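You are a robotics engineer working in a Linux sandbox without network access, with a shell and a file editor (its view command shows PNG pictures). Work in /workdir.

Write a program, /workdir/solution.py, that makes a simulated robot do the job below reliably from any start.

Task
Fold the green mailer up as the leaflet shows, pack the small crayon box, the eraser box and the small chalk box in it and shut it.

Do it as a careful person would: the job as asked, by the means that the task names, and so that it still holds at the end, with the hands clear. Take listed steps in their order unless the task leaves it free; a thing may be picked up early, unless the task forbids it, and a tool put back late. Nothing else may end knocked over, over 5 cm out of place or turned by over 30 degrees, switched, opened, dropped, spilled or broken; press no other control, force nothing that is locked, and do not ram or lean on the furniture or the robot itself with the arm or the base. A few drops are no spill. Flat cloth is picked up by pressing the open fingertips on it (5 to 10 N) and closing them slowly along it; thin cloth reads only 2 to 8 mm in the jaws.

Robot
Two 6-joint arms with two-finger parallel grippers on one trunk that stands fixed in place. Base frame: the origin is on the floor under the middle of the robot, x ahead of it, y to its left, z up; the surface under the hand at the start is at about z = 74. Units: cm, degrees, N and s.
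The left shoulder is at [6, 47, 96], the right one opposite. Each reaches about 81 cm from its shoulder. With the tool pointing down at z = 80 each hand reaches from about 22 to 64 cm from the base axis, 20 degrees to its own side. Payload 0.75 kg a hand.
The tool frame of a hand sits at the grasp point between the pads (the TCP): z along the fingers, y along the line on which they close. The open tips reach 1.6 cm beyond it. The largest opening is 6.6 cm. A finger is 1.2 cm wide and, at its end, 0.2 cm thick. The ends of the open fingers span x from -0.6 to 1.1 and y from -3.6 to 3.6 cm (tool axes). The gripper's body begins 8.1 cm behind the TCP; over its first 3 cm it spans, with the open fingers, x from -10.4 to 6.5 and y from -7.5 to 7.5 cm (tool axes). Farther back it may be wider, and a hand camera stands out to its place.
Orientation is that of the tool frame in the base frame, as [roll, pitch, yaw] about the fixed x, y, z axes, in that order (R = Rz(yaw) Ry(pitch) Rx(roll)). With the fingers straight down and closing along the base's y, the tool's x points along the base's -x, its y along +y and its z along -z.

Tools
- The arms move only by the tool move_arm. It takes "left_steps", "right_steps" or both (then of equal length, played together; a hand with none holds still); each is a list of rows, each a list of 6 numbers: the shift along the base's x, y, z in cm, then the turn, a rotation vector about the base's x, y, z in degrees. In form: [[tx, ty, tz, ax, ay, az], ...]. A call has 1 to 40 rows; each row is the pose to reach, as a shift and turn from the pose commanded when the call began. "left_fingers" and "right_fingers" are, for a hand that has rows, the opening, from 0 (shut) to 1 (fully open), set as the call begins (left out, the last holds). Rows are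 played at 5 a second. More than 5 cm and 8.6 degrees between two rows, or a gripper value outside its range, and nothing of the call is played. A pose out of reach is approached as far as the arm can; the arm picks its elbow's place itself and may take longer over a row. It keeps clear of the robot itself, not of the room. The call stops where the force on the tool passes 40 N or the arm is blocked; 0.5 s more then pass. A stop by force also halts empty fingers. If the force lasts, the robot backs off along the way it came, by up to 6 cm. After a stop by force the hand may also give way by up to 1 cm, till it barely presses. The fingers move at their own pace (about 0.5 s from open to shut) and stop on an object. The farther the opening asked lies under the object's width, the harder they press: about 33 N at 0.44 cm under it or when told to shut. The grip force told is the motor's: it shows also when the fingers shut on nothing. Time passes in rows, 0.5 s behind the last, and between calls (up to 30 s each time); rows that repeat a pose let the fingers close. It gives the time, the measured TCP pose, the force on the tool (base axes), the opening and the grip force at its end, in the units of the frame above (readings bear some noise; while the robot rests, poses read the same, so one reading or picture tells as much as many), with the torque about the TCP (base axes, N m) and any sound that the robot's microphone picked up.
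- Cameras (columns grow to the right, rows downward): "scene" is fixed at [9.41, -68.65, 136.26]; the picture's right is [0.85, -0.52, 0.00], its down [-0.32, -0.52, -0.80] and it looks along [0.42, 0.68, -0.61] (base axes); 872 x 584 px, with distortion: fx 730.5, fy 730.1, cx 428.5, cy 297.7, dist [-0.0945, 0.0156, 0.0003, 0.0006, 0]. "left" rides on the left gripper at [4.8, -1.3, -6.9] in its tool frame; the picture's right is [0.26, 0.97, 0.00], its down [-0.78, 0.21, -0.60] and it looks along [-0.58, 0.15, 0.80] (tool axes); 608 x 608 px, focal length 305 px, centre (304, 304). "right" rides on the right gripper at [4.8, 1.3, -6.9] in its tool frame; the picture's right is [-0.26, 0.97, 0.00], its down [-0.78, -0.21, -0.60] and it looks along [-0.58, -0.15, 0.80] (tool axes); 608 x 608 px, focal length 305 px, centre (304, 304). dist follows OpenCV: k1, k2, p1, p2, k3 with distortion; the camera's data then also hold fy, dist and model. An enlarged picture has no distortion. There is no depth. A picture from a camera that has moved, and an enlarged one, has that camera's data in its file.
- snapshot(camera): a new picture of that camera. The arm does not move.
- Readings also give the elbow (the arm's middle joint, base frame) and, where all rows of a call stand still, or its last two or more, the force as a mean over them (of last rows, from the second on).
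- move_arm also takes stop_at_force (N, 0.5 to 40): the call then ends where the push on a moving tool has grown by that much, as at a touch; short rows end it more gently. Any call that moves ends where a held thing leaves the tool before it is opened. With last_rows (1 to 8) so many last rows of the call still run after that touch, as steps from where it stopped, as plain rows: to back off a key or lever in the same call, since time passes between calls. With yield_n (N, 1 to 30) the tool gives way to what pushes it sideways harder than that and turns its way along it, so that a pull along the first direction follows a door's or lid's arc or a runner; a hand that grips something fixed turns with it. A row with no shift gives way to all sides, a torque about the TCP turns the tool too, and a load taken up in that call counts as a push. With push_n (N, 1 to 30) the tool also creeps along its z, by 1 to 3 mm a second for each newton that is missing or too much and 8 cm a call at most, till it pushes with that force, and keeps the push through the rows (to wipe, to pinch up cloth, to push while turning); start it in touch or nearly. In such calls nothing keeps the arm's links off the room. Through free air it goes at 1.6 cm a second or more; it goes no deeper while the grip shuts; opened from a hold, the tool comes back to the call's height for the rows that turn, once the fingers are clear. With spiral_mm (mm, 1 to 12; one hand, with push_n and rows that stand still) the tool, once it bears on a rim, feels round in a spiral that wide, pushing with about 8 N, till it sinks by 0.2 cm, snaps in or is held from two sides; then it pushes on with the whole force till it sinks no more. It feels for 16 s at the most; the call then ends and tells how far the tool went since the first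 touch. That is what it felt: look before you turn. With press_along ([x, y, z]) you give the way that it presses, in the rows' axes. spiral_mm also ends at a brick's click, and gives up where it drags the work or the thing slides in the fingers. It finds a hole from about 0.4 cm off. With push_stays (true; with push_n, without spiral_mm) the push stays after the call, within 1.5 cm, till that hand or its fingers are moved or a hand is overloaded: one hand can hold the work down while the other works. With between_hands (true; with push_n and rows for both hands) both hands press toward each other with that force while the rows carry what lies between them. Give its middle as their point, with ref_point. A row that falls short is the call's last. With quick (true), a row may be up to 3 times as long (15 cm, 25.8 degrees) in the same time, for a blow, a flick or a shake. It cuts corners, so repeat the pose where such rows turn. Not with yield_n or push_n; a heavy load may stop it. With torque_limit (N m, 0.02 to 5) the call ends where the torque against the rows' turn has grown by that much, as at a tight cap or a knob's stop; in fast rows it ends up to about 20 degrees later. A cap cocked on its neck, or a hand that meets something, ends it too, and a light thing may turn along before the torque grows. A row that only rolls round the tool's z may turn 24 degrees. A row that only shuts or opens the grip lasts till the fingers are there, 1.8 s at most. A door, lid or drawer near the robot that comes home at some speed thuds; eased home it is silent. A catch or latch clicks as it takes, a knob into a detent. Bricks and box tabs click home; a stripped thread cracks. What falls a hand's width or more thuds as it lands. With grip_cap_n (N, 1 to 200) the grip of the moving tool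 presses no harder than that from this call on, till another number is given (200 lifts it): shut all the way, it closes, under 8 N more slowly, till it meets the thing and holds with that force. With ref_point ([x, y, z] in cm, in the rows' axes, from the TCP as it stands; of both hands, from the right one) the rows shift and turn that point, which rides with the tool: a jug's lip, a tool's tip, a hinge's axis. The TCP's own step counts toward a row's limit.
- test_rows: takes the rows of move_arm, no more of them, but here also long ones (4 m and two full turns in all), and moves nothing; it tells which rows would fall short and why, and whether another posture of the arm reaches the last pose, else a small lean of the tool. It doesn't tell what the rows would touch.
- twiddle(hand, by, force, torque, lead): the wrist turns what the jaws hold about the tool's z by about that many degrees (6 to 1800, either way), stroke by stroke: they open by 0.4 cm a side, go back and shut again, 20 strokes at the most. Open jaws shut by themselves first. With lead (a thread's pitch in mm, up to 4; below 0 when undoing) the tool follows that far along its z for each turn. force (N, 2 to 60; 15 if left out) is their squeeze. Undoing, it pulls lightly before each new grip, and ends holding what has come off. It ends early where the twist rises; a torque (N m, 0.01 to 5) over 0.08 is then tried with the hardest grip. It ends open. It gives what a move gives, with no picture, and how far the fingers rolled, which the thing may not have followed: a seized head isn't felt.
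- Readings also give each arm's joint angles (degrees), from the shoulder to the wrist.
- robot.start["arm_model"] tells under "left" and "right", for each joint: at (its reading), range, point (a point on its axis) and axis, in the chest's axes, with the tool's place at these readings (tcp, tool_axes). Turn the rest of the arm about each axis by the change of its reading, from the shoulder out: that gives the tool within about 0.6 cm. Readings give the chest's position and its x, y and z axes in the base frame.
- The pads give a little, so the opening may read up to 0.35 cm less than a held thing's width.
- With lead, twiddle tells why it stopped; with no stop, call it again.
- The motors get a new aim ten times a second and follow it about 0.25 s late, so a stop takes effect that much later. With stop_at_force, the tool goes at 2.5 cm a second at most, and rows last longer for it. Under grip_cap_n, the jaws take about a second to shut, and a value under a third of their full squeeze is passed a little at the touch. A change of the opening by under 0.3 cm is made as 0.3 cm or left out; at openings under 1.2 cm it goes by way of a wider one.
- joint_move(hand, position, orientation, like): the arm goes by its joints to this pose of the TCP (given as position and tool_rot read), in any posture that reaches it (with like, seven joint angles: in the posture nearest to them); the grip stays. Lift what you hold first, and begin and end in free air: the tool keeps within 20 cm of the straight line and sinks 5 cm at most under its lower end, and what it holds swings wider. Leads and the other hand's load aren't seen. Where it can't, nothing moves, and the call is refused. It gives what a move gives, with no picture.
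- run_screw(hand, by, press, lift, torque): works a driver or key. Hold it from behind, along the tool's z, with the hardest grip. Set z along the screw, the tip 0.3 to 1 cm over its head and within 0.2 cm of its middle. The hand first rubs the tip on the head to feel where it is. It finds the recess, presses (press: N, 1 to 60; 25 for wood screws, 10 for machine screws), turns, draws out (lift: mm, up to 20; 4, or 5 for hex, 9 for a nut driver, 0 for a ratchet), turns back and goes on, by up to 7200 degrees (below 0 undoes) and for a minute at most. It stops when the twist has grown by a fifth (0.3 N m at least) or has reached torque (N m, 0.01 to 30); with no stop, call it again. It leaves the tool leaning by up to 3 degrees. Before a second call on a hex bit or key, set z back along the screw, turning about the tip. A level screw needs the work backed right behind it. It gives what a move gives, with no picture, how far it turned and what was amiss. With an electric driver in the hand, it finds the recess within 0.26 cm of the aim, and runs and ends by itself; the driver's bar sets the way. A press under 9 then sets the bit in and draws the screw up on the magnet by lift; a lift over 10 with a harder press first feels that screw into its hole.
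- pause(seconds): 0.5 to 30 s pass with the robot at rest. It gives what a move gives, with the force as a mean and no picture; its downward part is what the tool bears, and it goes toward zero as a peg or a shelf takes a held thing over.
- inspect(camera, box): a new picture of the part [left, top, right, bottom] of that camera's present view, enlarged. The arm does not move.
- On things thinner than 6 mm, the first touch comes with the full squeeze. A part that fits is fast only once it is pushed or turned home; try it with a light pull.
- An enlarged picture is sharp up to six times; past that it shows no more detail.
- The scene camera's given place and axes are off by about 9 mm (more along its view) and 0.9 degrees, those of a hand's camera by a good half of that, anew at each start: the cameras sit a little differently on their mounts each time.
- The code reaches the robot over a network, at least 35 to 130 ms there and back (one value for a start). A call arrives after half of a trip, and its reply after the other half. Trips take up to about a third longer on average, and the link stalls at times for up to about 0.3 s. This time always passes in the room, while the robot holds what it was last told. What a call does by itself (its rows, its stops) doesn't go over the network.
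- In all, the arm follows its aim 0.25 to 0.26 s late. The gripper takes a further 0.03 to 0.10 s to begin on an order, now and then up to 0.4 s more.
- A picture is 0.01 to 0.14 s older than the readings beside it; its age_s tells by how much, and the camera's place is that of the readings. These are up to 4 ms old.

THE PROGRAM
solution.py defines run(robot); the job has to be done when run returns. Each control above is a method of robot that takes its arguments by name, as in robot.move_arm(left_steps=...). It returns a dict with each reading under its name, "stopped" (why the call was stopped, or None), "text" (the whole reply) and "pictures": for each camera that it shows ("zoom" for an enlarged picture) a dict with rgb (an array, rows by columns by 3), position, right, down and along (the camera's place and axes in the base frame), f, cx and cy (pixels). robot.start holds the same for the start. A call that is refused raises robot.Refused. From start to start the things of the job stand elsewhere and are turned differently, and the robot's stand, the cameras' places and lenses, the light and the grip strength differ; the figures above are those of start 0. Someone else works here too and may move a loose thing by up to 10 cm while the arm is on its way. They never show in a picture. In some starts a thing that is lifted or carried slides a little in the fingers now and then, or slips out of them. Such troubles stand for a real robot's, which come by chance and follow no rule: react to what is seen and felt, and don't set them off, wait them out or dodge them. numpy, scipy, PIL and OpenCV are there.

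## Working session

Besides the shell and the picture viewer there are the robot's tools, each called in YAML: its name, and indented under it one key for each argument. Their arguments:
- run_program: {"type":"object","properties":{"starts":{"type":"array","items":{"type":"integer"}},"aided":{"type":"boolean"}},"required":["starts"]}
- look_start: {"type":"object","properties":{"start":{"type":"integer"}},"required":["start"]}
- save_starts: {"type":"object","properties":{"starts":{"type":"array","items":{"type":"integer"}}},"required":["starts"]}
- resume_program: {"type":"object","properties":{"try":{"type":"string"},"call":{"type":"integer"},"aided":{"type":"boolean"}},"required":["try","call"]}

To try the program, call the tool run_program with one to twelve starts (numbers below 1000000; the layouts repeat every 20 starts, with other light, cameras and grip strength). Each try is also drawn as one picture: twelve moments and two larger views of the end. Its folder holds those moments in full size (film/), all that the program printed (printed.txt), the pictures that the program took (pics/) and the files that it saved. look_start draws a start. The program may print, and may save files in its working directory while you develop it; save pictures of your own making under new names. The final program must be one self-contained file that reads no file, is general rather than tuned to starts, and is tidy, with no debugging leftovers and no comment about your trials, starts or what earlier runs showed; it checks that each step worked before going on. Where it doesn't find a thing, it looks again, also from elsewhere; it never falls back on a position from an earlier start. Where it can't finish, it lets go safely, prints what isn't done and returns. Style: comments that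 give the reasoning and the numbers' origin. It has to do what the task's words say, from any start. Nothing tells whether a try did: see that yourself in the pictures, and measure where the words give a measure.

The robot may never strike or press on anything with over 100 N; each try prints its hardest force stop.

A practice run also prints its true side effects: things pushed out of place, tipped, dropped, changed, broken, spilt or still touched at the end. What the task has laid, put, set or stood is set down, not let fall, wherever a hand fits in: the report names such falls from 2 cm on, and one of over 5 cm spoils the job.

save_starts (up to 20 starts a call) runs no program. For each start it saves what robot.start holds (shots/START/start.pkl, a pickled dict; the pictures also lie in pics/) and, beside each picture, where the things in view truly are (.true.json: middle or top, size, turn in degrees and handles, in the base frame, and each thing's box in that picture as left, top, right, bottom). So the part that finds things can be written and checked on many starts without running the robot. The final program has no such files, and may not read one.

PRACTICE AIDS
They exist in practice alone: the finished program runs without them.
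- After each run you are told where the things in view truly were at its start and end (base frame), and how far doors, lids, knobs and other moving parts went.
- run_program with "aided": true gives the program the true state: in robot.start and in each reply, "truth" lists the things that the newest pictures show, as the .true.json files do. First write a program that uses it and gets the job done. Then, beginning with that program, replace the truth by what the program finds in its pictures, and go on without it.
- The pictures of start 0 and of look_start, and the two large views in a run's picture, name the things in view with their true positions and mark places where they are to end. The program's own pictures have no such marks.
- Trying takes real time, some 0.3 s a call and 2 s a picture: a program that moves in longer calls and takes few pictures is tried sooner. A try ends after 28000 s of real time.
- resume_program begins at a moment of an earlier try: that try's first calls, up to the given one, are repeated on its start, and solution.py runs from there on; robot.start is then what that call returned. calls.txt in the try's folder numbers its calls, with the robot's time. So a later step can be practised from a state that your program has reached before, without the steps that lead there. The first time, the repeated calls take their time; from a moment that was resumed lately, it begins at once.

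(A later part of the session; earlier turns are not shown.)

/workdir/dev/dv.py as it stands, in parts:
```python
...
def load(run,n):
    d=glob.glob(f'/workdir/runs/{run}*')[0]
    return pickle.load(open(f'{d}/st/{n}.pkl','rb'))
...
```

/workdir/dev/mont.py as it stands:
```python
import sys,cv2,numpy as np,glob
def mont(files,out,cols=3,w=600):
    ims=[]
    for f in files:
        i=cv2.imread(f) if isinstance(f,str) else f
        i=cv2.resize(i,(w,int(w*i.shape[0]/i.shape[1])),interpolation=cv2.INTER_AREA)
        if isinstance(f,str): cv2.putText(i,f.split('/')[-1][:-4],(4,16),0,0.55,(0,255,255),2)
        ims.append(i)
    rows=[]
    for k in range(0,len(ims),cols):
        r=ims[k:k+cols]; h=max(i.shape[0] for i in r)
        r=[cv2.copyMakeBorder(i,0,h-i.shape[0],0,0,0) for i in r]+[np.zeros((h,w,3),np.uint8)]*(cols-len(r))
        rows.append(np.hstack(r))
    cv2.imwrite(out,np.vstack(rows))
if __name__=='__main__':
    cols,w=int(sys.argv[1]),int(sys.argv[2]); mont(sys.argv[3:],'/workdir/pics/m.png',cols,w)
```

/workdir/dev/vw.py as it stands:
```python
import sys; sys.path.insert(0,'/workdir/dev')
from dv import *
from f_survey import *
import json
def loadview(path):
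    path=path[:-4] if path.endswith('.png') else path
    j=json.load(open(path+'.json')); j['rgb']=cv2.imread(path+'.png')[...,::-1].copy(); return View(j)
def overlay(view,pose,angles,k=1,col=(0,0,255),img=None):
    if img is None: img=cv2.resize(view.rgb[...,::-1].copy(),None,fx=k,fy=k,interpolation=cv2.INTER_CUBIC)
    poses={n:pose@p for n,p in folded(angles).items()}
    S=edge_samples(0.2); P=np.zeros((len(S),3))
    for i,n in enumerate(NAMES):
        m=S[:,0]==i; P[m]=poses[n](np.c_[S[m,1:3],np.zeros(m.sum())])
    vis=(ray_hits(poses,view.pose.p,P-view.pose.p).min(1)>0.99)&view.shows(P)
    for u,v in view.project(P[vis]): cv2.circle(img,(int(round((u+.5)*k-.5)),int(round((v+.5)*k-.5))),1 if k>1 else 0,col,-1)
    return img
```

```bash
cd /workdir; dev/lg 200 064 | sed -n 1,200p | cut -c1-190
```

```text
064_start10
[319] STEP 6 roll the left side wall
[320] fold_side:141 back=90 topL=55 earFR=89 earBR=89 outerR=90 topR=87 innerR=92 mailer(34.3,-9.2,74.2,-90,1) crayon(41.5,9.4,75.2,-133,0) eraser(35.6,15.6,75.2,-133,0) chalk(30.1,21.4,75.2
[322] LOOK fold_side:141 2 462 0.95 moved [0 -0] 0 off [0.45 -0.66] -0.8 {'topL': (43, 55)}
[323] lay_over:83 outerL=51 innerL=45
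[324] lay_over:84 l e[0.1 0.3 0.5] F[-6 -2 5] w6.58 earFL=87 earBL=88 outerL=68 innerL=62
[325] roll_flap:107 l e[0.2 0 0.2] F[-7 -3 2] w3.89 front=89 outerL=87 topL=78 innerL=68
[326] roll_flap:108 l e[-0 0.2 0.2] F[-8 -3 2] w2.65 topL=88 innerL=72
[327] clamp:93 l e[-0 0.3 0.5] F[3 2 2] w0.87 outerL=90 topL=73 innerL=107 mailer(34.5,-9.6,74.1,-89,0)
[328] roll_flap:110 l e[0 0.3 1.7] F[-16 -8 22] w0.87 earFL=90
[329] roll_flap:111 l e[0 -0 -0.1] F[7 3 -2] w1.97 topL=78 innerL=102
[330] roll_flap:112 l e[0.1 -0 -0.1] F[7 3 -2] w1.97 
[331] roll_flap:113 l e[-0.1 0 -0.1] F[6 3 -1] w0.9 
[332] NOTE heard: click
[332] roll_flap:114 l e[0 0.4 0.9] F[-12 -5 13] w0.9 topL=82 innerL=98
[333] roll_flap:115 l e[0.2 0.1 0.1] F[2 1 -3] w3.09 
[337] LOOK fold_side:145 2 450 0.96 [433, 433] moved [0.1 0.4] -0 off [0.43 -0.51] -1.2 {'front': (87, 89)}
[339] press_home:126 l e[0.5 0.1 1.3] F[-8 -5 13] w0.0 topL=94 innerL=85
[340] STEP 7 pack the eraser box
[341] hold:151 r e[-0.1 0.2 0.4] F[-0 3 -2] w0.19 mailer(32.7,-8.5,74.2,-105,0)
[342] bend:123 r e[-0 0.3 0.2] F[1 -2 2] w0.19 mailer(32.0,-8.4,74.9,-106,9)
[343] pack:143 lid=-3
[345] LOOK pack:143 2 415 0.90 moved [-0 -0.3] -0 off [0.72 -0.67] -0.5 {}
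[347] seek eraser box [36.52 15.3 74.55] 135.68 1.02
[348] hold:151 r e[-0.1 0 0.2] F[-3 2 -2] w0.19 mailer(32.3,-10.1,75.1,-106,11)
[349] swing_to:25 supply(35.6,15.6,74.5,-136,0)
[350] pick 3.50 [0.05 0.04 -0] 0.28 1.00 off [0.86 -0.29 0.15] -1.0
[352] pick 0 [-0.01 0.03 -0.05] 0.08 1.00 off [0.85 -0.31 0.1] -1.0
[354] pick 0 [0.01 0.09 -0.11] 0.12 1.00 off [0.78 -0.37 -0.01] -0.8
[356] pick:66 l e[-0 -0.1 -0.2] F[-0 -1 1] w4.11 
[357] pack:154 eraser(35.6,15.7,81.3,-134,0)
[358] swing_to:25 eraser(35.1,10.7,83.0,-17,16)
[359] hold:151 r e[-0 0.1 0.2] F[4 -2 4] w0.19 mailer(32.8,-8.6,75.1,-106,10)
[360] LOOK lay_in:99 1 249 0.96 moved [0.1 -0.3] -1 off [0.59 -0.57] -1.8 {}
[361] lay_in:101 eraser(31.4,-13.3,83.0,-17,16)
[362] in hand [0.02 0.02 0.07] [-0.94 0.42 -0.3] 0.99
[363] lay_in:105 l e[0 0 0.1] F[1 1 2] w4.11 eraser(31.8,-13.4,79.2,-17,16)
[364] in hand [-0.01 0.16 -0.02] [2.3 -0.19 -0.05] 0.39
[365] lay_in:107 l e[-0.1 0.1 0.3] F[-4 -2 4] w4.11 back=87 mailer(32.9,-8.4,74.4,-106,3) eraser(31.8,-13.3,76.0,-17,16)
[366] lay_in:109 l e[-0.1 0.2 0.2] F[-2 -1 2] w4.71 mailer(32.9,-8.4,74.6,-106,5) eraser(31.8,-13.5,75.6,-17,5)
[367] lay_in:114 mailer(32.7,-8.3,74.9,-106,9) eraser(31.7,-13.3,75.8,-18,9)
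[367] STEP 8 pack the chalk box
[368] bend:123 r e[-0 0.1 0.2] F[2 -3 3] w0.19 mailer(32.6,-8.5,75.2,-106,11) eraser(31.6,-13.5,76.0,-18,11)
[371] LOOK pack:143 2 415 0.87 moved [0.1 0.1] 1 off [0.88 -0.81] -1.0 {}
[373] seek chalk box [31.08 21.15 74.43] 135.90 1.02
[375] pick 3.50 [0.09 0.12 0.01] 0.22 1.01 off [0.83 -0.27 0.04] -0.9
[377] pick 0 [0.03 0.03 -0.01] -0.06 1.00 off [0.78 -0.27 0.03] -1.0
[379] pick 0 [-0 -0.07 -0.07] -0.13 0.99 off [0.84 -0.22 -0.04] -1.1
[381] pick:66 l e[0 -0.1 -0.1] F[0 -1 1] w3.54 
[382] pack:154 chalk(30.1,21.5,81.2,-134,0)
[383] swing_to:25 chalk(35.4,12.2,82.8,-16,16)
[384] lay_in:101 eraser(32.1,-13.7,76.0,-18,11) chalk(33.9,-4.1,82.9,-18,17)
[385] in hand [-0.02 -0.18 -0.07] [-3.86 -0.21 -1.53] 0.97
[386] lay_in:105 l e[-0 0 -0] F[2 1 1] w3.54 chalk(34.4,-4.1,79.2,-12,21)
[387] in hand [-0.03 0.73 -0.05] [5.95 -0.33 -0.24] 0.28
[388] lay_in:107 l e[-0.1 0.2 0.5] F[-7 -4 4] w3.54 mailer(33.0,-8.6,74.8,-106,8) eraser(32.1,-13.6,75.7,-18,8) chalk(34.6,-4.1,76.2,-14,17)
[389] lay_in:109 l e[0.2 0.3 0.4] F[3 2 -2] w4.13 chalk(34.6,-4.1,75.8,-14,8)
[390] lay_in:114 mailer(32.7,-8.6,75.1,-106,11) eraser(31.9,-13.6,76.0,-18,11) chalk(34.3,-4.0,76.0,-14,11)
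[390] STEP 9 pack the crayon box
[393] LOOK pack:143 2 423 0.88 moved [-0 0.1] 1 off [0.86 -0.79] -0.3 {}
[395] seek crayon box [42.43 8.93 74.49] 135.72 0.82
[396] hold:151 r e[-0.2 0.1 0.2] F[-3 3 -0] w0.19 mailer(32.5,-17.5,75.1,-106,11) eraser(31.7,-22.5,76.0,-18,11) chalk(34.2,-13.0,76.0,-14,11)
[398] pick 3.50 [0.1 0.26 -0.03] -0.16 0.98 off [0.68 -0.59 0.06] -1.4
[400] pick 0 [0.02 0.03 -0.1] 0.36 0.98 off [0.64 -0.6 -0.03] -1.1
[402] pick 0 [0.02 0.02 -0.09] -0.03 0.99 off [0.61 -0.6 -0.13] -1.1
[404] pick:66 l e[0.1 -0.1 -0.2] F[-0 0 1] w4.95 
[405] pack:154 crayon(41.5,9.4,81.2,-134,0)
[406] swing_to:25 crayon(34.9,3.4,82.7,-16,1)
[407] hold:151 r e[-0 0.1 0.2] F[4 -2 3] w0.19 mailer(32.8,-8.5,75.0,-107,10) eraser(31.9,-13.5,75.9,-19,10) chalk(34.6,-4.0,75.9,-15,10)
[408] LOOK lay_in:99 1 232 0.97 moved [-0 0.2] -1 off [1.01 -0.71] -1.2 {'earBL': (78, 89)}
[409] lay_in:101 crayon(33.2,-8.4,82.7,-18,1)
[410] in hand [-0.01 -0.08 0.19] [0.07 -0.11 -0.47] 0.99
[411] lay_in:105 l e[0 -0.2 -0.2] F[-2 -1 0] w4.95 crayon(33.3,-8.5,78.5,-17,2)
[412] in hand [-0 0.08 -0.15] [6.4 -0.12 0.15] 0.27
[413] lay_in:107 l e[0.4 0.2 0.8] F[-2 -2 4] w4.91 lid=-8 mailer(33.3,-8.5,74.5,-107,4) crayon(33.8,-9.0,76.1,-17,1) eraser(32.3,-13.9,75.4,-17,4) chalk(34.9,-4.0,75.4,-15,4)
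[414] lay_in:109 l e[0.2 0.2 0.3] F[6 4 -3] w5.53 crayon(33.8,-9.0,75.5,-17,5) eraser(32.3,-14.8,75.5,-17,5) chalk(35.2,-3.6,75.5,-17,5)
[415] lay_in:114 mailer(33.3,-8.5,74.6,-107,6)
[415] STEP 10 fold the left wing in
[416] bend:123 r e[-0.2 -0.1 0.3] F[-2 0 0] w0.19 lid=-2 mailer(33.5,-8.5,74.2,-107,1) crayon(33.9,-9.0,75.2,-17,1) eraser(32.4,-14.8,75.2,-17,1) chalk(35.3,-3.6,75.2,-17,1)
[417] open_and_leave:111 r e[-0 0 0] F[-1 2 -3] w3.49 
[423] LOOK hold:141 3 687 0.96 moved [-0.4 0.2] 1 off [0.66 -0.41] -0.7 {'lid': (6, -1)}
[425] shut_on_card:116 r e[-0.1 -0.1 -0] F[2 -2 1] w0.19 
[426] hold:147 r e[-0.1 0.4 0.3] F[-1 3 5] w0.19 eraser(32.8,-14.8,75.1,-17,0)
[427] hold:151 r e[-0.2 0 0.3] F[1 -4 4] w0.19 mailer(33.2,-9.4,74.2,-102,0) crayon(33.7,-9.7,75.2,-12,0) eraser(32.8,-15.7,75.1,-12,0) chalk(34.6,-4.3,75.1,-12,0)
[430] LOOK fold_wing:28 2 412 0.95 moved [-0.1 -0] -1 off [0.45 -0.48] -1.4 {'wingL': (1, 0)}
[432] fold_wing:32 l e[-0.4 0.5 0.1] F[2 7 -2] w0.0 wingL=17 mailer(32.6,-9.6,74.1,-98,0) crayon(33.1,-10.0,75.1,-8,0) eraser(32.6,-16.0,75.1,-8,0) chalk(33.7,-4.5,75.1,-8,0)
[433] fold_wing:34 l e[-0.8 0.8 0.2] F[-0 5 -0] w0.0 wingL=50
[434] fold_wing:34 l e[-0.3 0.1 0] F[3 4 -2] w0.0 wingL=101 mailer(32.9,-9.6,74.2,-100,0) crayon(33.4,-9.9,75.2,-10,0) eraser(32.7,-15.9,75.1,-10,0) chalk(34.1,-4.4,75.1,-10,0)
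[435] fold_wing:34 l e[-0 0 -0.1] F[-3 -2 1] w0.0 wingL=126 chalk(34.5,-4.4,75.1,-11,0)
[436] fold_wing:34 l e[0.1 -0.3 -0] F[-3 -4 1] w0.0 tuck=3 wingL=150 mailer(33.3,-9.5,74.2,-101,0) crayon(33.7,-9.9,75.2,-12,0)
[437] fold_wing:35 l e[0 -0.2 -0.1] F[-4 -5 1] w0.0 eraser(32.9,-15.9,75.1,-12,0)
[438] fold_wing:37 wingL=89
[441] LOOK fold_wing:28 2 366 0.96 moved [0.1 0.2] -0 off [0.45 -0.5] -0.6 {'wingL': (94, 89)}
[441] STEP 11 fold the right wing in
[442] open_and_leave:111 r e[0 0.1 -0.1] F[1 -2 1] w3.49 
[448] LOOK hold:141 3 855 0.91 moved [0.1 0.1] -0 off [0.58 -0.6] -1.1 {'earBL': (79, 89)}
[450] shut_on_card:116 l e[0.1 0 0] F[-3 -6 1] w0.19 chalk(35.0,-4.5,75.1,-13,0)
[451] hold:147 l e[0.1 0.3 0.7] F[-0 3 7] w0.19 
[452] hold:151 l e[-0.1 0.3 0.6] F[2 4 -0] w0.19 back=90 lid=2 tuck=-2 mailer(33.4,-10.3,74.1,-76,0) crayon(33.9,-10.5,75.1,14,0) eraser(35.7,-16.2,75.1,14,0) chalk(32.4,-5.1,75.1,14,0)
[455] LOOK fold_wing:28 2 282 0.93 moved [0.3 0.7] 0 off [0.48 -0.62] -0.1 {'topL': (86, 93), 'wingR': (-2, 0)}
[457] fold_wing:32 r e[0.4 0.3 -0.1] F[2 6 -2] w0.0 wingR=16 mailer(32.8,-10.3,74.1,-77,0) crayon(33.4,-10.5,75.1,13,0) eraser(35.1,-16.3,75.1,13,0) chalk(32.0,-5.1,75.1,13,0)
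[458] fold_wing:34 r e[0.7 0.4 -0.1] F[3 6 -0] w0.0 wingR=49
[459] fold_wing:34 r e[0.4 0.1 -0.1] F[2 4 -2] w0.0 wingR=102
[460] fold_wing:34 r e[0.1 -0.1 -0.1] F[0 4 -3] w0.0 wingR=137
[461] fold_wing:34 r e[0 -0.1 -0.1] F[2 -4 1] w0.0 wingR=168 mailer(32.9,-10.4,74.2,-75,0) crayon(33.4,-10.6,75.1,15,0) eraser(35.3,-16.3,75.1,15,0) chalk(31.8,-5.3,75.1,15,0)
[462] fold_wing:35 r e[-0 -0 -0] F[1 -4 1] w0.0 
[463] fold_wing:37 wingR=98
[466] LOOK fold_wing:28 2 306 0.94 moved [-0 -0.3] 1 off [0.46 -0.56] -0.2 {'topL': (86, 93), 'wingR': (101, 98)}
[466] STEP 12 fold the tuck
[467] open_and_leave:111 l e[0 0.1 0] F[3 2 -3] w3.49 
[473] LOOK hold:141 3 832 0.87 moved [-0.1 0] 1 off [0.48 -0.45] 0.3 {'earFL': (81, 89), 'topL': (85, 93)}
[475] shut_on_card:116 r e[-0.1 0 0] F[0 -2 2] w0.19 lid=-1
[476] hold:147 r e[-0.1 0.1 0.4] F[1 -5 5] w0.19 tuck=2
[479] LOOK fold_tuck:63 2 350 0.91 moved [0 0.1] -0 off [0.64 -0.37] -0.8 {'earFL': (82, 89), 'topL': (85, 93)}
[481] set_backstop:50 l e[-0 0 -0] F[8 4 -4] w0.0 
[483] fold_tuck:66 r e[-0.4 -0.2 0.3] F[1 -6 6] w0.19 lid=7 tuck=100 mailer(33.7,-10.1,74.2,-71,0) crayon(34.3,-10.2,75.2,18,0) eraser(36.5,-15.8,75.1,19,0) chalk(32.3,-5.0,75.1,18,0)
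[484] fold_tuck:67 r e[-0.3 -0.1 -0] F[0 -1 0] w0.19 lid=3 tuck=66
[485] open_and_leave:111 r e[-0 0.1 0] F[0 -4 2] w1.97 tuck=58
[488] LOOK fold_tuck:70 2 551 0.89 moved [-0.1 0.4] 2 off [0.38 -0.49] -0.8 {'earFL': (82, 89), 'topL': (84, 93)}
[488] STEP 13 shut the lid
[490] swing_lid_down:103 r e[-0.1 0 0.2] F[3 -5 5] w4.35 lid=67 tuck=105
[491] swing_lid_down:105 r e[-0.1 0.3 0.9] F[4 -6 12] w4.69 lid=80 tuck=98
[492] swing_lid_down:106 r e[-0.1 0.4 1.8] F[4 -6 24] w4.61 
[493] swing_lid_down:107 wingR=101
[499] LOOK shut_lid:118 3 638 0.98 [628, 534] moved [-0 0.1] 0 off None at [33.98 -10.62] -72 {'lid': 80}
[501] set_backstop:50 l e[0 -0.1 -0] F[6 4 -3] w0.0 
[503] NOTE right hand out of reach, approached as far as the arm can: row 7 (row 7: the arm would meet the robot's body; short by 0.3 cm and 3.0 degrees)
[503] swing_lid_down:103 r e[-0.2 -1 -1] F[-0 0 2] w4.27 
[504] NOTE right hand out of reach, approached as far as the arm can: row 1 (row 1: the arm would meet the robot's body; short by 0.7 cm and 2.0 degrees)
[504] swing_lid_down:105 r e[-0.1 -0.3 -0.6] F[-1 2 1] w4.76 
[505] NOTE right hand out of reach, approached as far as the arm can: row 1 (row 1: the arm would meet the robot's body; short by 0.3 cm and 0.0 degrees)
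[505] swing_lid_down:106 r e[-0.1 -0.3 -0.5] F[-1 2 1] w4.76 
[507] TROUBLE move_arm was refused: row 1 steps farther than a row can; nothing moved
[508] open_and_leave:111 r e[-23 -4 3.2] F[10 -1 1] w4.76 
[510] LOOK recover:164 1 293 0.97 moved [0 -0] -0 off None at [33.96 -10.67] -72 {'front': 81, 'back': 91, 'lid': 86, 'tuck': 88, 'earFL': 84, 'earBL': 83, 'outerL': 89, 'topL': 82, 'innerL'
[510] TROUBLE move_arm was refused: row 1 steps farther than a row can; nothing moved
[512] END 505s cpu 14 {'move_arm': array([135 , 428.99]), 'snapshot': array([56 , 59.35]), 'pause': array([1 , 2.72]), 'inspect': array([1 , 1.25])}
```

View /workdir/runs/064_start10/film.png

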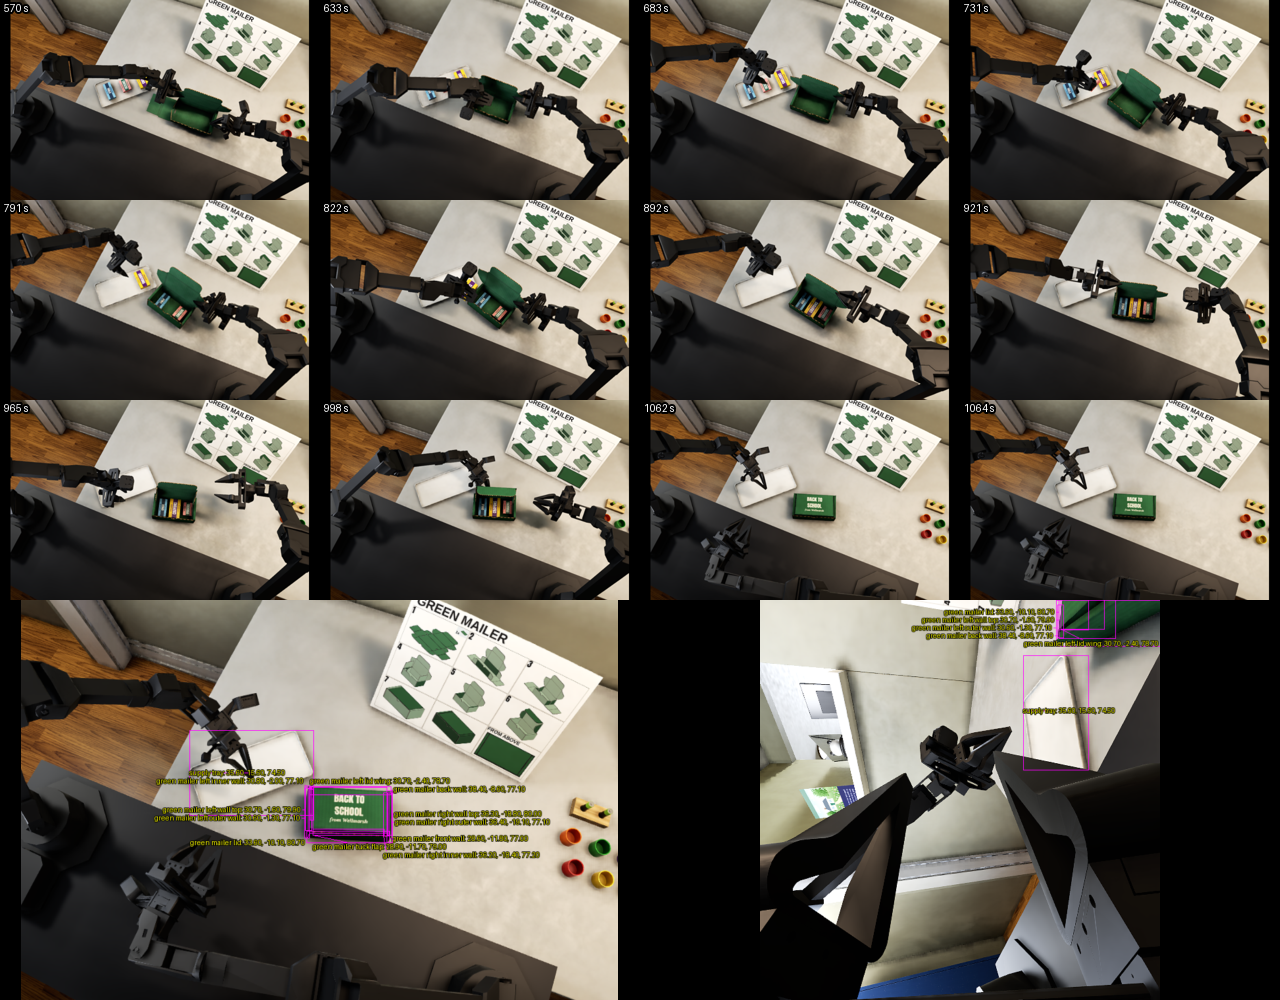

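```bash
cd /workdir; cat dev/shape.py; cat dev/py; ls runs/064_start10/pics | tr '\n' ' ' | cut -c1-1500; grep -h "wing[LR]=" runs/0[3-5]*/log.txt | grep -v fold_wing:3[2-5] | cut -c1-160 | tail -20
```

```text
"""dev: box model of the gripper (tip frame), clearances and drawings"""
from vw import *
from scipy.spatial import cKDTree
def hexa(x0,y0,z0,x1,y1,z1):
    return np.array([(x,y,z0) for x,y in ((x0[0],y0[0]),(x0[1],y0[0]),(x0[1],y0[1]),(x0[0],y0[1]))]+[(x,y,z1) for x,y in ((x1[0],y1[0]),(x1[1],y1[0]),(x1[1],y1[1]),(x1[0],y1[1]))],float)
def box(x,y,z): return hexa(x,y,z[0],x,y,z[1])
def parts(w,side='right'):
    P={}; c=1.3 if side=='right' else -1.3
    for s in (-1,1):
        P[f'f{s:+d}']=hexa((-.5,.5),(s*w/2,s*(w/2+.15)),0,(-3.2,2.2),(s*(w/2+.75),s*(w/2+3.1)),-7)
        P[f'c{s:+d}']=box((-2.6,2.0),(s*(w/2+.75),s*(w/2+3.3)),(-7,-9.3))
    P['rail']=box((-2.8,2.0),(-7.5,7.5),(-9.3,-11.8))
    P['cam']=box((2,6.1),(c-1.1,c+1.1),(-9.6,-11.7))
    P['motor']=box((-4,1.5),(-2.5,2.5),(-11.8,-15.5))
    P['d405']=np.array([(x,y,z) for y in (-2.2,2.2) for x,z in ((-7.2,-15.9),(-11.9,-13.9),(-11,-11.6),(-4,-13.8))])
    P['wrist']=box((-3.5,2),(-3,3),(-15.5,-23))
    return P
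ED=[(0,1),(1,2),(2,3),(3,0),(4,5),(5,6),(6,7),(7,4),(0,4),(1,5),(2,6),(3,7)]
FA=[(0,1,2,3),(4,5,6,7),(0,1,5,4),(1,2,6,5),(2,3,7,6),(3,0,4,7)]
_c={}
def cloud(w,side):
    k=(round(w,1),side)
    if k not in _c:
        out={}
        for n,V in parts(w,side).items():
            pts=[]
            for a,b,c,d in FA:
                nu=int(max(np.linalg.norm(V[b]-V[a]),np.linalg.norm(V[c]-V[d]))/0.35)+2; nv=int(max(np.linalg.norm(V[d]-V[a]),np.linalg.norm(V[c]-V[b]))/0.35)+2
                u,v=[g.ravel()[:,None] for g in np.meshgrid(np.linspace(0,1,nu),np.linspace(0,1,nv))]
                pts.append((1-v)*((1-u)*V[a]+u*V[b])+v*((1-u)*V[d]+u*V[c]))
            out[n]=np.vstack(pts)
        _c[k]=out
    return _c[k]
def pdist(name,pose,P):
    q=pose.inv()(P); o=PANELS[name]['outline']; d=np.full(len(q),1e3)
    for a,b in zip(o,np.roll(o,-1,0)):
        t=np.clip((q[:,:2]-a)@(b-a)/((b-a)@(b-a)),0,1); d=np.minimum(d,np.linalg.norm(q[:,:2]-a-t[:,None]*(b-a),axis=1))
    d[within(o,q[:,:2])]=0
    return np.hypot(d,q[:,2])-CARD/2
def clear(hands,angles,B=None,under=1.0,skip_tip=1.2):
    """hands: {side:(pose in mailer frame, opening)} -> text of near pairs"""
    poses=folded(angles); out=[]; C={}
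    for side,(T,w) in hands.items():
        C[side]={n:T(p[p[:,2]<-skip_tip]) for n,p in cloud(w,side).items()}
        for n,P in C[side].items():
            for name in NAMES:
                if np.abs(poses[name].R[2,2]-1)<1e-3 and abs(poses[name].p[2])<1e-3: continue
                q=poses[name].inv()(P); o=PANELS[name]['outline']
                m=(np.abs(q[:,2])<under+.2)&np.all(q[:,:2]>o.min(0)-under,1)&np.all(q[:,:2]<o.max(0)+under,1)
                if m.any():
                    d=pdist(name,poses[name],P[m]).min()
                    if d<under: out.append(f'{side[0]}.{n}-{name}:{d:.1f}')
            if n[0]!='f' and P[:,2].min()<under+0.5: out.append(f'{side[0]}.{n}-table:{P[:,2].min():.1f}')
            if B is not None:
                W=B(P); d=np.hypot(np.maximum(W[:,0]-17,0),np.maximum(W[:,2]-83,0)).min()
                if d<under: out.append(f'{side[0]}.{n}-platform:{d:.1f}')
        if B is not None:
            tool=B@T@NOMINAL_TIP.inv(); q=inverse(side,tool); wd=wrist_distance(side,tool)
            if not (wd<58 and q[1]<65 and 18<q[4]<118 and max(abs(q[3]),abs(q[5]))<160): out.append(f'{side[0]} REACH d{wd:.0f} q{q[1:].round()}')
    if len(C)==2:
        a,b=(np.vstack(list(C[s].values()))[::3] for s in ('left','right'))
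        d=cKDTree(a).query(b)[0].min()
        if d<4: out.append(f'hands:{d:.1f}')
    return ' '.join(out)
def draw(hands,angles,eye=(30,-50,30),k=11,size=420,at=(0,0,7)):
    z=unit(-vec(*eye)); x=unit(np.cross(z,(0,0,1)) if abs(z[2])<0.99 else vec(1,0,0)); y=np.cross(z,x); M=np.array([x,y,z])
    pts=[];col=[]
    for n,p in folded(angles).items():
        o=PANELS[n]['outline']; g=np.stack(np.meshgrid(np.arange(o[:,0].min(),o[:,0].max(),.08),np.arange(o[:,1].min(),o[:,1].max(),.08)),-1).reshape(-1,2); g=g[within(o,g)]
        sh=0.55+0.45*abs(p.R[:,2]@unit((.3,-.5,.8))); pts.append(p(np.c_[g,np.zeros(len(g))])); col.append(np.tile(vec(90,200,90)*sh,(len(g),1)))
        e=np.vstack([a+(b-a)*np.linspace(0,1,150)[:,None] for a,b in zip(o,np.roll(o,-1,0))]); pts.append(p(np.c_[e,np.zeros(len(e))])-0.15*z); col.append(np.zeros((len(e),3)))
    for side,(T,w) in hands.items():
        for n,P in cloud(w,side).items():
            pts.append(T(P)); col.append(np.tile((255,150,80) if side=='left' else (80,120,255),(len(P),1)))
        for n,V in parts(w,side).items():
            e=np.vstack([V[a]+(V[b]-V[a])*np.linspace(0,1,120)[:,None] for a,b in ED]); pts.append(T(e)); col.append(np.tile((120,50,0) if side=='left' else (0,0,140),(len(e),1)))
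    P=(np.vstack(pts)-at)@M.T; col=np.vstack(col); o=np.argsort(-P[:,2]); uv=(P[o,:2]*k+size/2).astype(int); ok=np.all((uv>=0)&(uv<size),1)
    im=np.full((size,size,3),255,np.uint8); im[uv[ok,1],uv[ok,0]]=col[o][ok]; return im
def reach(side,B,poses,n=4):
    """min q4, max wrist distance, max |q3|,|q5| along a path"""
    Q=[];D=[]
    for a,b in zip(poses,poses[1:]+poses[-1:]):
        for t in np.arange(n)/n:
            tool=B@a.toward(b,t)@NOMINAL_TIP.inv(); Q.append(inverse(side,tool)); D.append(wrist_distance(side,tool))
    Q=np.array(Q); return f'q4 {Q[:,4].min():.0f}-{Q[:,4].max():.0f} d{max(D):.0f} q3 {abs(Q[:,3]).max():.0f} q5 {abs(Q[:,5]).max():.0f}'
#!/bin/bash
cd /tmp; PYTHONPATH=$PYTHONPATH:/workdir/dev python3 "$@"
370_left.json 370_left.png 372_scene.json 372_scene.png 373_left.json 373_left.png 387_scene.json 387_scene.png 388_left.json 388_left.png 395_scene.json 395_scene.png 396_left.json 396_left.png 398_left.json 398_left.png 401_left.json 401_left.png 403_left.json 403_left.png 405_left.json 405_left.png 411_scene.json 411_scene.png 413_left.json 413_left.png 415_left.json 415_left.png 421_scene.json 421_scene.png 422_left.json 422_left.png 424_left.json 424_left.png 426_left.json 426_left.png 428_left.json 428_left.png 430_left.json 430_left.png 436_left.json 436_left.png 438_left.json 438_left.png 444_scene.json 444_scene.png 445_left.json 445_left.png 447_left.json 447_left.png 450_left.json 450_left.png 452_left.json 452_left.png 454_left.json 454_left.png 460_scene.json 460_scene.png 462_left.json 462_left.png 464_left.json 464_left.png 473_scene.json 473_scene.png 474_left.json 474_left.png 475_right.json 475_right.png 481_scene.json 481_scene.png 482_left.json 482_left.png 492_scene.json 492_scene.png 493_left.json 493_left.png 498_scene.json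 498_scene.png 499_left.json 499_left.png 500_right.json 500_right.png 506_scene.json 506_scene.png 507_right.json 507_right.png 517_scene.json 517_scene.png 518_right.json 518_right.png 523_scene.json 523_scene.png 524_left.json 524_left.png 525_right.json 525_right.png 530_scene.json 530_scene.png 531_left.json 531_left.png 539_scene.json 539_scene.png 540_right.json 540_right.png 549_scene.json 549_scene.png 550_left.json 550_left.
[310] (0, 90, -12) l e[0.1 0.1 0.4] t1 F[ 3.  2. -2.] w0.0 g26 | r e[ 0.2 -0.   0.3] t0 F[-2.  6.  3.] w4.3 g1 (32.8, -11.3, 74.1, -72.0, 0) front=90 back=90 li
[311] (3, 105, -12) l e[0.1 0.1 0.4] t1 F[ 3.  3. -3.] w0.0 g26 | r e[0.2 0.1 0.4] t0 F[-3.  5.  4.] w4.3 g1 (32.8, -11.3, 74.1, -72.0, 0) front=90 back=90 lid=
[312] (15, 114, -8) l e[0.1 0.1 0.4] t1 F[ 4.  3. -2.] w0.0 g26 | r e[0.2 0.1 0.5] t0 F[-2.  4.  5.] w4.3 g0 (32.8, -11.3, 74.1, -72.0, 0) front=90 back=91 lid=
[314] (30, 116, 0) l e[0.1 0.  0.5] t0 F[ 3.  2. -1.] w0.0 g26 | r e[0.1 0.4 0.5] t1 F[-2.  4.  4.] w4.32 g1 (32.8, -11.3, 74.1, -72.0, 0) front=90 back=91 lid=
[315] (45, 116, 12) l e[ 0.1 -0.   0.5] t0 F[ 3.  2. -1.] w0.0 g26 | r e[0.1 0.4 0.4] t1 F[-2.  4.  4.] w4.36 g2 (32.9, -11.3, 74.1, -72.0, 0) front=90 back=91 
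[317] (58, 116, 26) l e[ 0.1 -0.   0.5] t0 F[ 3.  2. -1.] w0.0 g26 | r e[0.  0.3 0.3] t1 F[-3.  4.  1.] w4.36 g2 (32.9, -11.3, 74.1, -72.0, 0) front=90 back=91 
[319] (66, 113, 34) l e[ 0.1 -0.   0.5] t1 F[ 2.  1. -1.] w0.0 g26 | r e[0.  0.2 0.2] t1 F[ 0. -1.  6.] w4.37 g3 (32.8, -11.3, 74.1, -72.0, 0) front=90 back=91 
[321] (72, 110, 40) l e[ 0.1 -0.   0.5] t1 F[ 3.  2. -2.] w0.0 g26 | r e[0.  0.3 0.1] t1 F[-1.  1.  5.] w4.37 g3 (32.8, -11.3, 74.1, -73.0, 0) front=90 back=91 
[323] off r e[0. 0. 0.] t0 F[-3.  2. -2.] w5.96 g0 (29.0, -12.5, 74.1, -72.0, 0) front=89 back=91 lid=35 tuck=72 earFL=89 earBL=90 outerL=90 topL=94 innerL=86 w
[324] end l e[ 0.1 -0.   0.5] t1 F[ 2.  0. -1.] w0.0 g26 | r e[0. 0. 0.] t0 F[-3.  2. -2.] w5.96 g0 (29.0, -12.5, 74.1, -72.0, 0) front=89 back=91 lid=35 tuck=7
[309] a l e[0.1 0.  0.5] t0 F[ 3.  3. -2.] w0.0 g26 | r e[0.  0.3 0.5] t1 F[-0.  0.  4.] w4.36 g2 (32.9, -11.3, 74.1, -72.0, 0) front=90 back=91 lid=53 tuck=117
[310] (72, 24) l e[0.1 0.  0.5] t0 F[ 3.  3. -1.] w0.0 g25 | r e[-0.  -0.1  0.1] t0 F[ 3. -6.  5.] w4.37 g3 (32.9, -11.3, 74.1, -72.0, 0) front=90 back=91 lid=6
[312] (80, 9) l e[0. 0. 0.] t0 F[1. 1. 0.] w0.0 g26 | r e[0. 0. 0.] t0 F[ 1. -1.  1.] w4.3 g1 (32.9, -11.2, 74.1, -72.0, 0) front=90 back=91 lid=72 tuck=103 ear
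[313] (80, 9) l e[-0.  0.  0.] t0 F[1. 1. 0.] w0.0 g26 | r e[-0.4  0.3  0.9] t2 F[ 2. -3.  1.] w4.81 g0 (32.9, -11.2, 74.1, -72.0, 0) front=90 back=91 lid=72 tu
[314] (88, -5) l e[-0. -0. -0.] t0 F[ 1. -0. -0.] w0.0 g26 | r e[-0.5  0.4  1.1] t2 F[ 3. -3.  3.] w4.79 g0 (32.9, -11.2, 74.1, -72.0, 0) front=90 back=91 lid=7
[315] (95, -15) l e[-0.  0. -0.] t0 F[ 0.  1. -0.] w0.0 g26 | r e[-0.5  0.3  1.1] t2 F[ 3. -6.  3.] w4.77 g0 (32.9, -11.2, 74.1, -72.0, 0) front=90 back=91 lid=
[316] (100, -18) l e[-0.  0. -0.] t0 F[0. 0. 0.] w0.0 g25 | r e[-0.5  0.3  1.1] t2 F[ 3. -6.  3.] w4.77 g0 (32.9, -11.2, 74.1, -72.0, 0) front=90 back=91 lid=87
[318] off r e[-0.2  0.4  0.7] t1 F[ 0.  0. -2.] w4.81 g0 (32.9, -11.2, 74.1, -72.0, 0) front=90 back=91 lid=87 tuck=93 earFL=89 earBL=89 outerL=90 topL=94 inner
[319] off l e[0.5 0.4 1.6] t2 F[ 6.  4. -1.] w0.0 g26 (32.9, -11.2, 74.1, -72.0, 0) front=90 back=91 lid=87 tuck=93 earFL=89 outerL=90 topL=94 innerL=85 wingL=9
[321] end l e[0.4 0.4 1.7] t2 F[ 4.  3. -2.] w0.0 g26 | r e[-0.3  0.6  1.1] t2 F[-1.  0. -2.] w4.81 g0 (32.9, -11.2, 74.1, -72.0, 0) front=90 back=91 lid=87 tuc
```

```bash
cd /workdir; python3 - <<'E'
import json,glob
d=json.load(open(glob.glob('shots/10/pics/*scene.true.json')[0]))
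for t in (d if isinstance(d,list) else d.get('things',d)):
    s=json.dumps(t)
    if 'mailer ' not in t.get('name','') : print(s[:400])
E
```

```text
{"name": "green mailer", "centre": [29.9, -20.5, 74.1], "size": [18.6, 10.3, 0.3], "yaw": -75.0, "tilt": 0, "foot_top_z": [74.0, 74.3], "box": [467, 323, 591, 404]}
{"name": "small crayon box", "centre": [41.5, 9.4, 75.2], "size": [9.0, 5.0, 1.7], "yaw": -133.0, "tilt": 0, "foot_top_z": [74.4, 76.1], "box": [359, 201, 408, 262]}
{"name": "eraser box", "centre": [35.6, 15.6, 75.2], "size": [6.2, 4.2, 1.6], "yaw": -133.0, "tilt": 0, "foot_top_z": [74.4, 76.0], "box": [316, 227, 354, 271]}
{"name": "small chalk box", "centre": [30.1, 21.4, 75.2], "size": [8.4, 3.6, 1.6], "yaw": -133.0, "tilt": 0, "foot_top_z": [74.4, 76.0], "box": [270, 239, 310, 294]}
{"name": "supply tray", "centre": [35.6, 15.6, 74.5], "size": [13.0, 28.0, 1.0], "yaw": -136.0, "tilt": 0, "foot_top_z": [74.0, 75.0], "box": [246, 190, 427, 314]}
```

```bash
cd /workdir; P=runs/064_start10/pics; python3 dev/mont.py 3 480 $P/473_scene.png $P/474_left.png $P/475_right.png $P/464_left.png $P/430_left.png $P/482_left.png
```

```text
(no output)
```

View /workdir/pics/m.png

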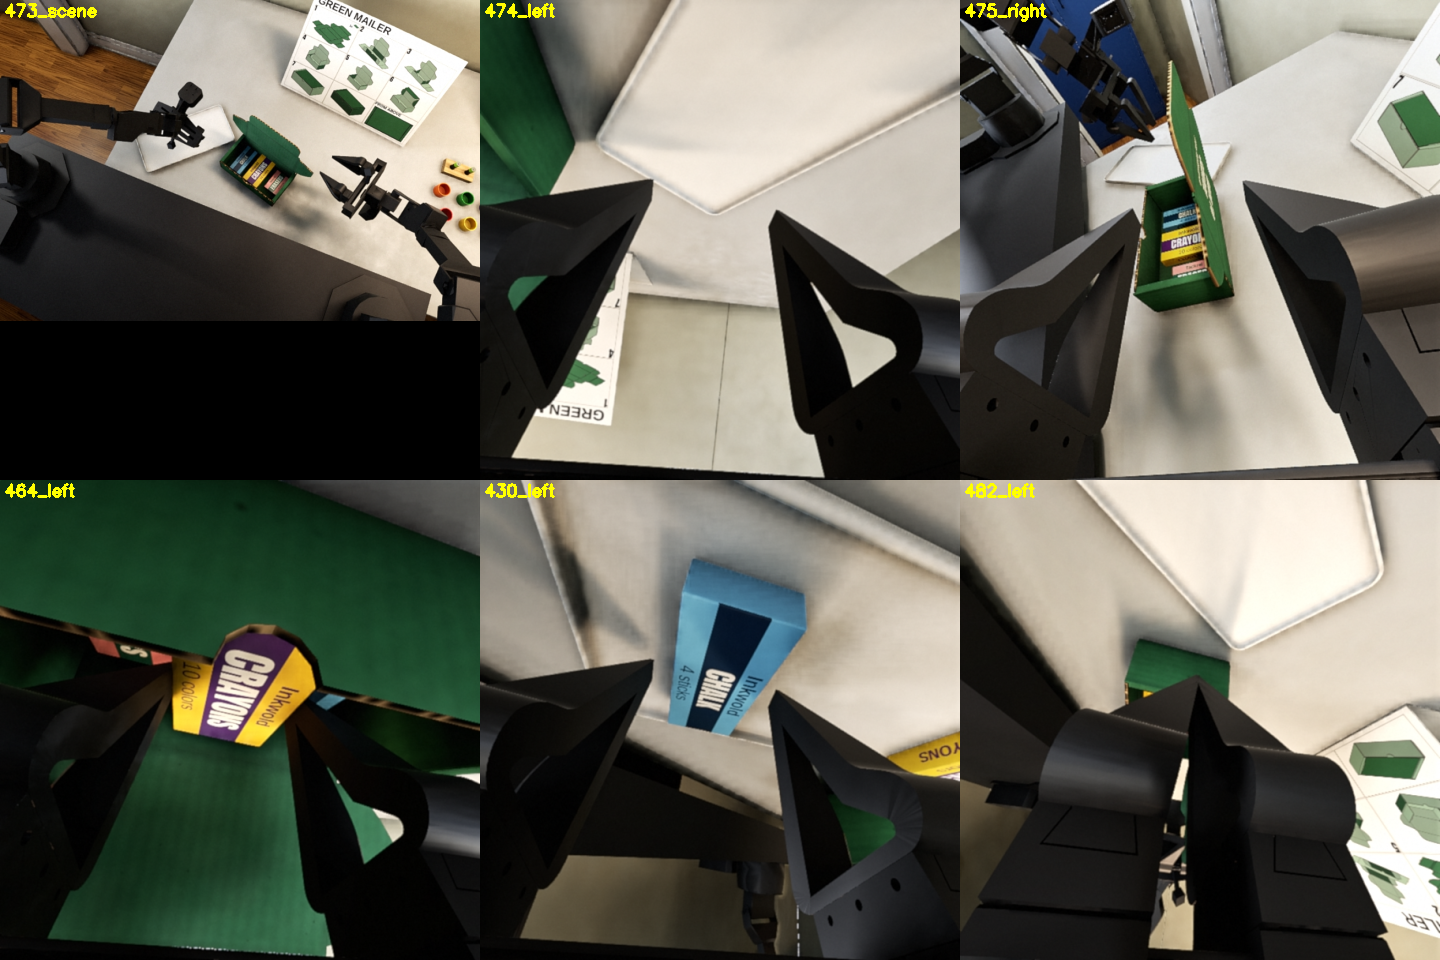

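```bash
cd /workdir; awk '/^--- 50[3-8] /,/^--- 509/' runs/064_start10/texts.txt | grep -v "^left_\|^chest\|torque\|elbow\|gripper_force" | cut -c1-330 | head -60
```

```text
--- 503 move_arm {}
clock: 1049.0
right_position: [28.51, -9.81, 81.45]
right_tool_rot: [-143.7, -1.4, -70.2]
right_force: [0.2, 0.3, 2.5]
right_grip_width: 4.27
right_joint angles: [71.5, 22.9, 0.0, 119.6, -66.1, 31.5, 17.6]
right hand out of reach, approached as far as the arm can: row 7 (row 7: the arm would meet the robot's body; short by 0.3 cm and 3.0 degrees)
right joints allow a turn about the tool's z of: [150.0, -50.0]
--- 504 move_arm {'right_fingers': 0.7272727272727273}
clock: 1049.8
right_position: [28.49, -9.9, 81.36]
right_tool_rot: [-143.6, -1.3, -70.4]
right_force: [1.7, 1.5, 1.0]
right_grip_width: 4.76
right_joint angles: [71.5, 22.9, 0.0, 119.9, -66.6, 31.5, 18.4]
right hand out of reach, approached as far as the arm can: row 1 (row 1: the arm would meet the robot's body; short by 0.7 cm and 2.0 degrees)
right joints allow a turn about the tool's z of: [150.0, -50.0]
--- 505 move_arm {}
clock: 1050.6
right_position: [28.48, -9.91, 81.35]
right_tool_rot: [-143.6, -1.4, -70.4]
right_force: [1.2, 1.8, 1.1]
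right_grip_width: 4.76
right_joint angles: [71.5, 22.9, 0.0, 119.9, -66.6, 31.5, 18.4]
right hand out of reach, approached as far as the arm can: row 1 (row 1: the arm would meet the robot's body; short by 0.3 cm and 0.0 degrees)
right joints allow a turn about the tool's z of: [150.0, -50.0]
--- 506 move_arm {}
clock: 1053.0
right_position: [28.5, -10.39, 90.37]
right_tool_rot: [-143.1, -2.1, -71.0]
right_force: [-0.4, -0.6, -3.3]
right_grip_width: 4.76
right_joint angles: [71.8, 10.2, 0.0, 117.0, -49.1, 41.2, -3.2]
right joints allow a turn about the tool's z of: [180.0, -170.0]
--- 507 move_arm {}
clock: 1056.8
right_position: [28.51, -10.27, 90.61]
right_tool_rot: [-142.9, -1.9, -71.0]
right_force: [-0.9, 0.0, -2.5]
right_grip_width: 4.76
right_joint angles: [71.8, 9.9, 0.0, 116.9, -48.9, 41.3, -3.3]
left joints allow a turn about the tool's z of: [130.0, -210.0]
--- 508 move_arm {'right_fingers': 0.7212121212121212, 'grip_cap_n': 200}
clock: 1060.2
right_position: [16.79, 10.61, 92.74]
right_tool_rot: [-103.0, -20.6, -87.2]
right_force: [1.0, -10.7, 0.8]
right_mean force: [1.7, -9.93, 0.89]
right_grip_width: 4.76
right_joint angles: [98.5, 64.5, 0.0, 38.2, -75.7, 97.3, -6.5]
right joints allow a turn about the tool's z of: [180.0, -160.0]
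--- 509 move_arm {}
```

```bash
cd /workdir; grep -h "out of reach" runs/*/texts.txt | sed 's/[0-9.]\+/N/g' | sort | uniq -c | sort -rn | cut -c1-330 | head; grep -h "out of reach" runs/*/texts.txt | cut -c1-260 | head -12; grep -h "^stopped\|STOPPED" runs/*/log.txt | sed 's/^\[[0-9]*\]//; s/[0-9.]\+/N/g' | sort | uniq -c | sort -rn | cut -c1-260 | head
```

```text
     12 right hand out of reach, approached as far as the arm can: row N (row N: the arm would meet the robot's body; short by N cm and N degrees)
     12 right hand out of reach, approached as far as the arm can: row N (row N: joint N at its end (N is at the shoulder); short by N cm and N degrees)
      3 right hand out of reach, approached as far as the arm can: row N (row N: joint N, N at its end (N is at the shoulder); short by N cm and N degrees)
      1 left hand out of reach, approached as far as the arm can: row N (row N: joint N at its end (N is at the shoulder); short by N cm and N degrees)
right hand out of reach, approached as far as the arm can: row 18 (row 18: the arm would meet the robot's body; short by 3.4 cm and 0.0 degrees)
right hand out of reach, approached as far as the arm can: row 1 (row 1: joint 6 at its end (1 is at the shoulder); short by 1.2 cm and 1.0 degrees)
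right hand out of reach, approached as far as the arm can: row 1 (row 1: joint 6 at its end (1 is at the shoulder); short by 0.8 cm and 1.0 degrees)
right hand out of reach, approached as far as the arm can: row 1 (row 1: joint 6 at its end (1 is at the shoulder); short by 0.9 cm and 1.0 degrees)
right hand out of reach, approached as far as the arm can: row 3 (row 3: the arm would meet the robot's body; short by 0.4 cm and 0.0 degrees)
right hand out of reach, approached as far as the arm can: row 1 (row 1: the arm would meet the robot's body; short by 0.4 cm and 0.0 degrees)
right hand out of reach, approached as far as the arm can: row 2 (row 2: the arm would meet the robot's body; short by 0.7 cm and 1.0 degrees)
right hand out of reach, approached as far as the arm can: row 1 (row 1: the arm would meet the robot's body; short by 0.4 cm and 1.0 degrees)
right hand out of reach, approached as far as the arm can: row 11 (row 11: joint 5 at its end (1 is at the shoulder); short by 0.4 cm and 1.0 degrees)
right hand out of reach, approached as far as the arm can: row 6 (row 6: joint 5 at its end (1 is at the shoulder); short by 0.3 cm and 3.0 degrees)
right hand out of reach, approached as far as the arm can: row 4 (row 4: joint 5 at its end (1 is at the shoulder); short by 0.2 cm and 3.0 degrees)
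right hand out of reach, approached as far as the arm can: row 2 (row 2: joint 5 at its end (1 is at the shoulder); short by 0.4 cm and 4.0 degrees)
      7  STOPPED stopped in row N (right hand): the force on the tool passed its limit at N N (the readings are from after the stop); the commanded pose is now the measured one
      4  STOPPED stopped in row N (right hand): the held thing left the tool; the commanded pose is now the measured one
      2  STOPPED stopped in row N (left hand): the arm was blocked; the commanded pose is now the measured one
      1  STOPPED stopped in row N (right hand): the force on the tool passed its limit at N N (the readings are from after the stop) (hand on the robot's body); the commanded pose is now the measured one
```

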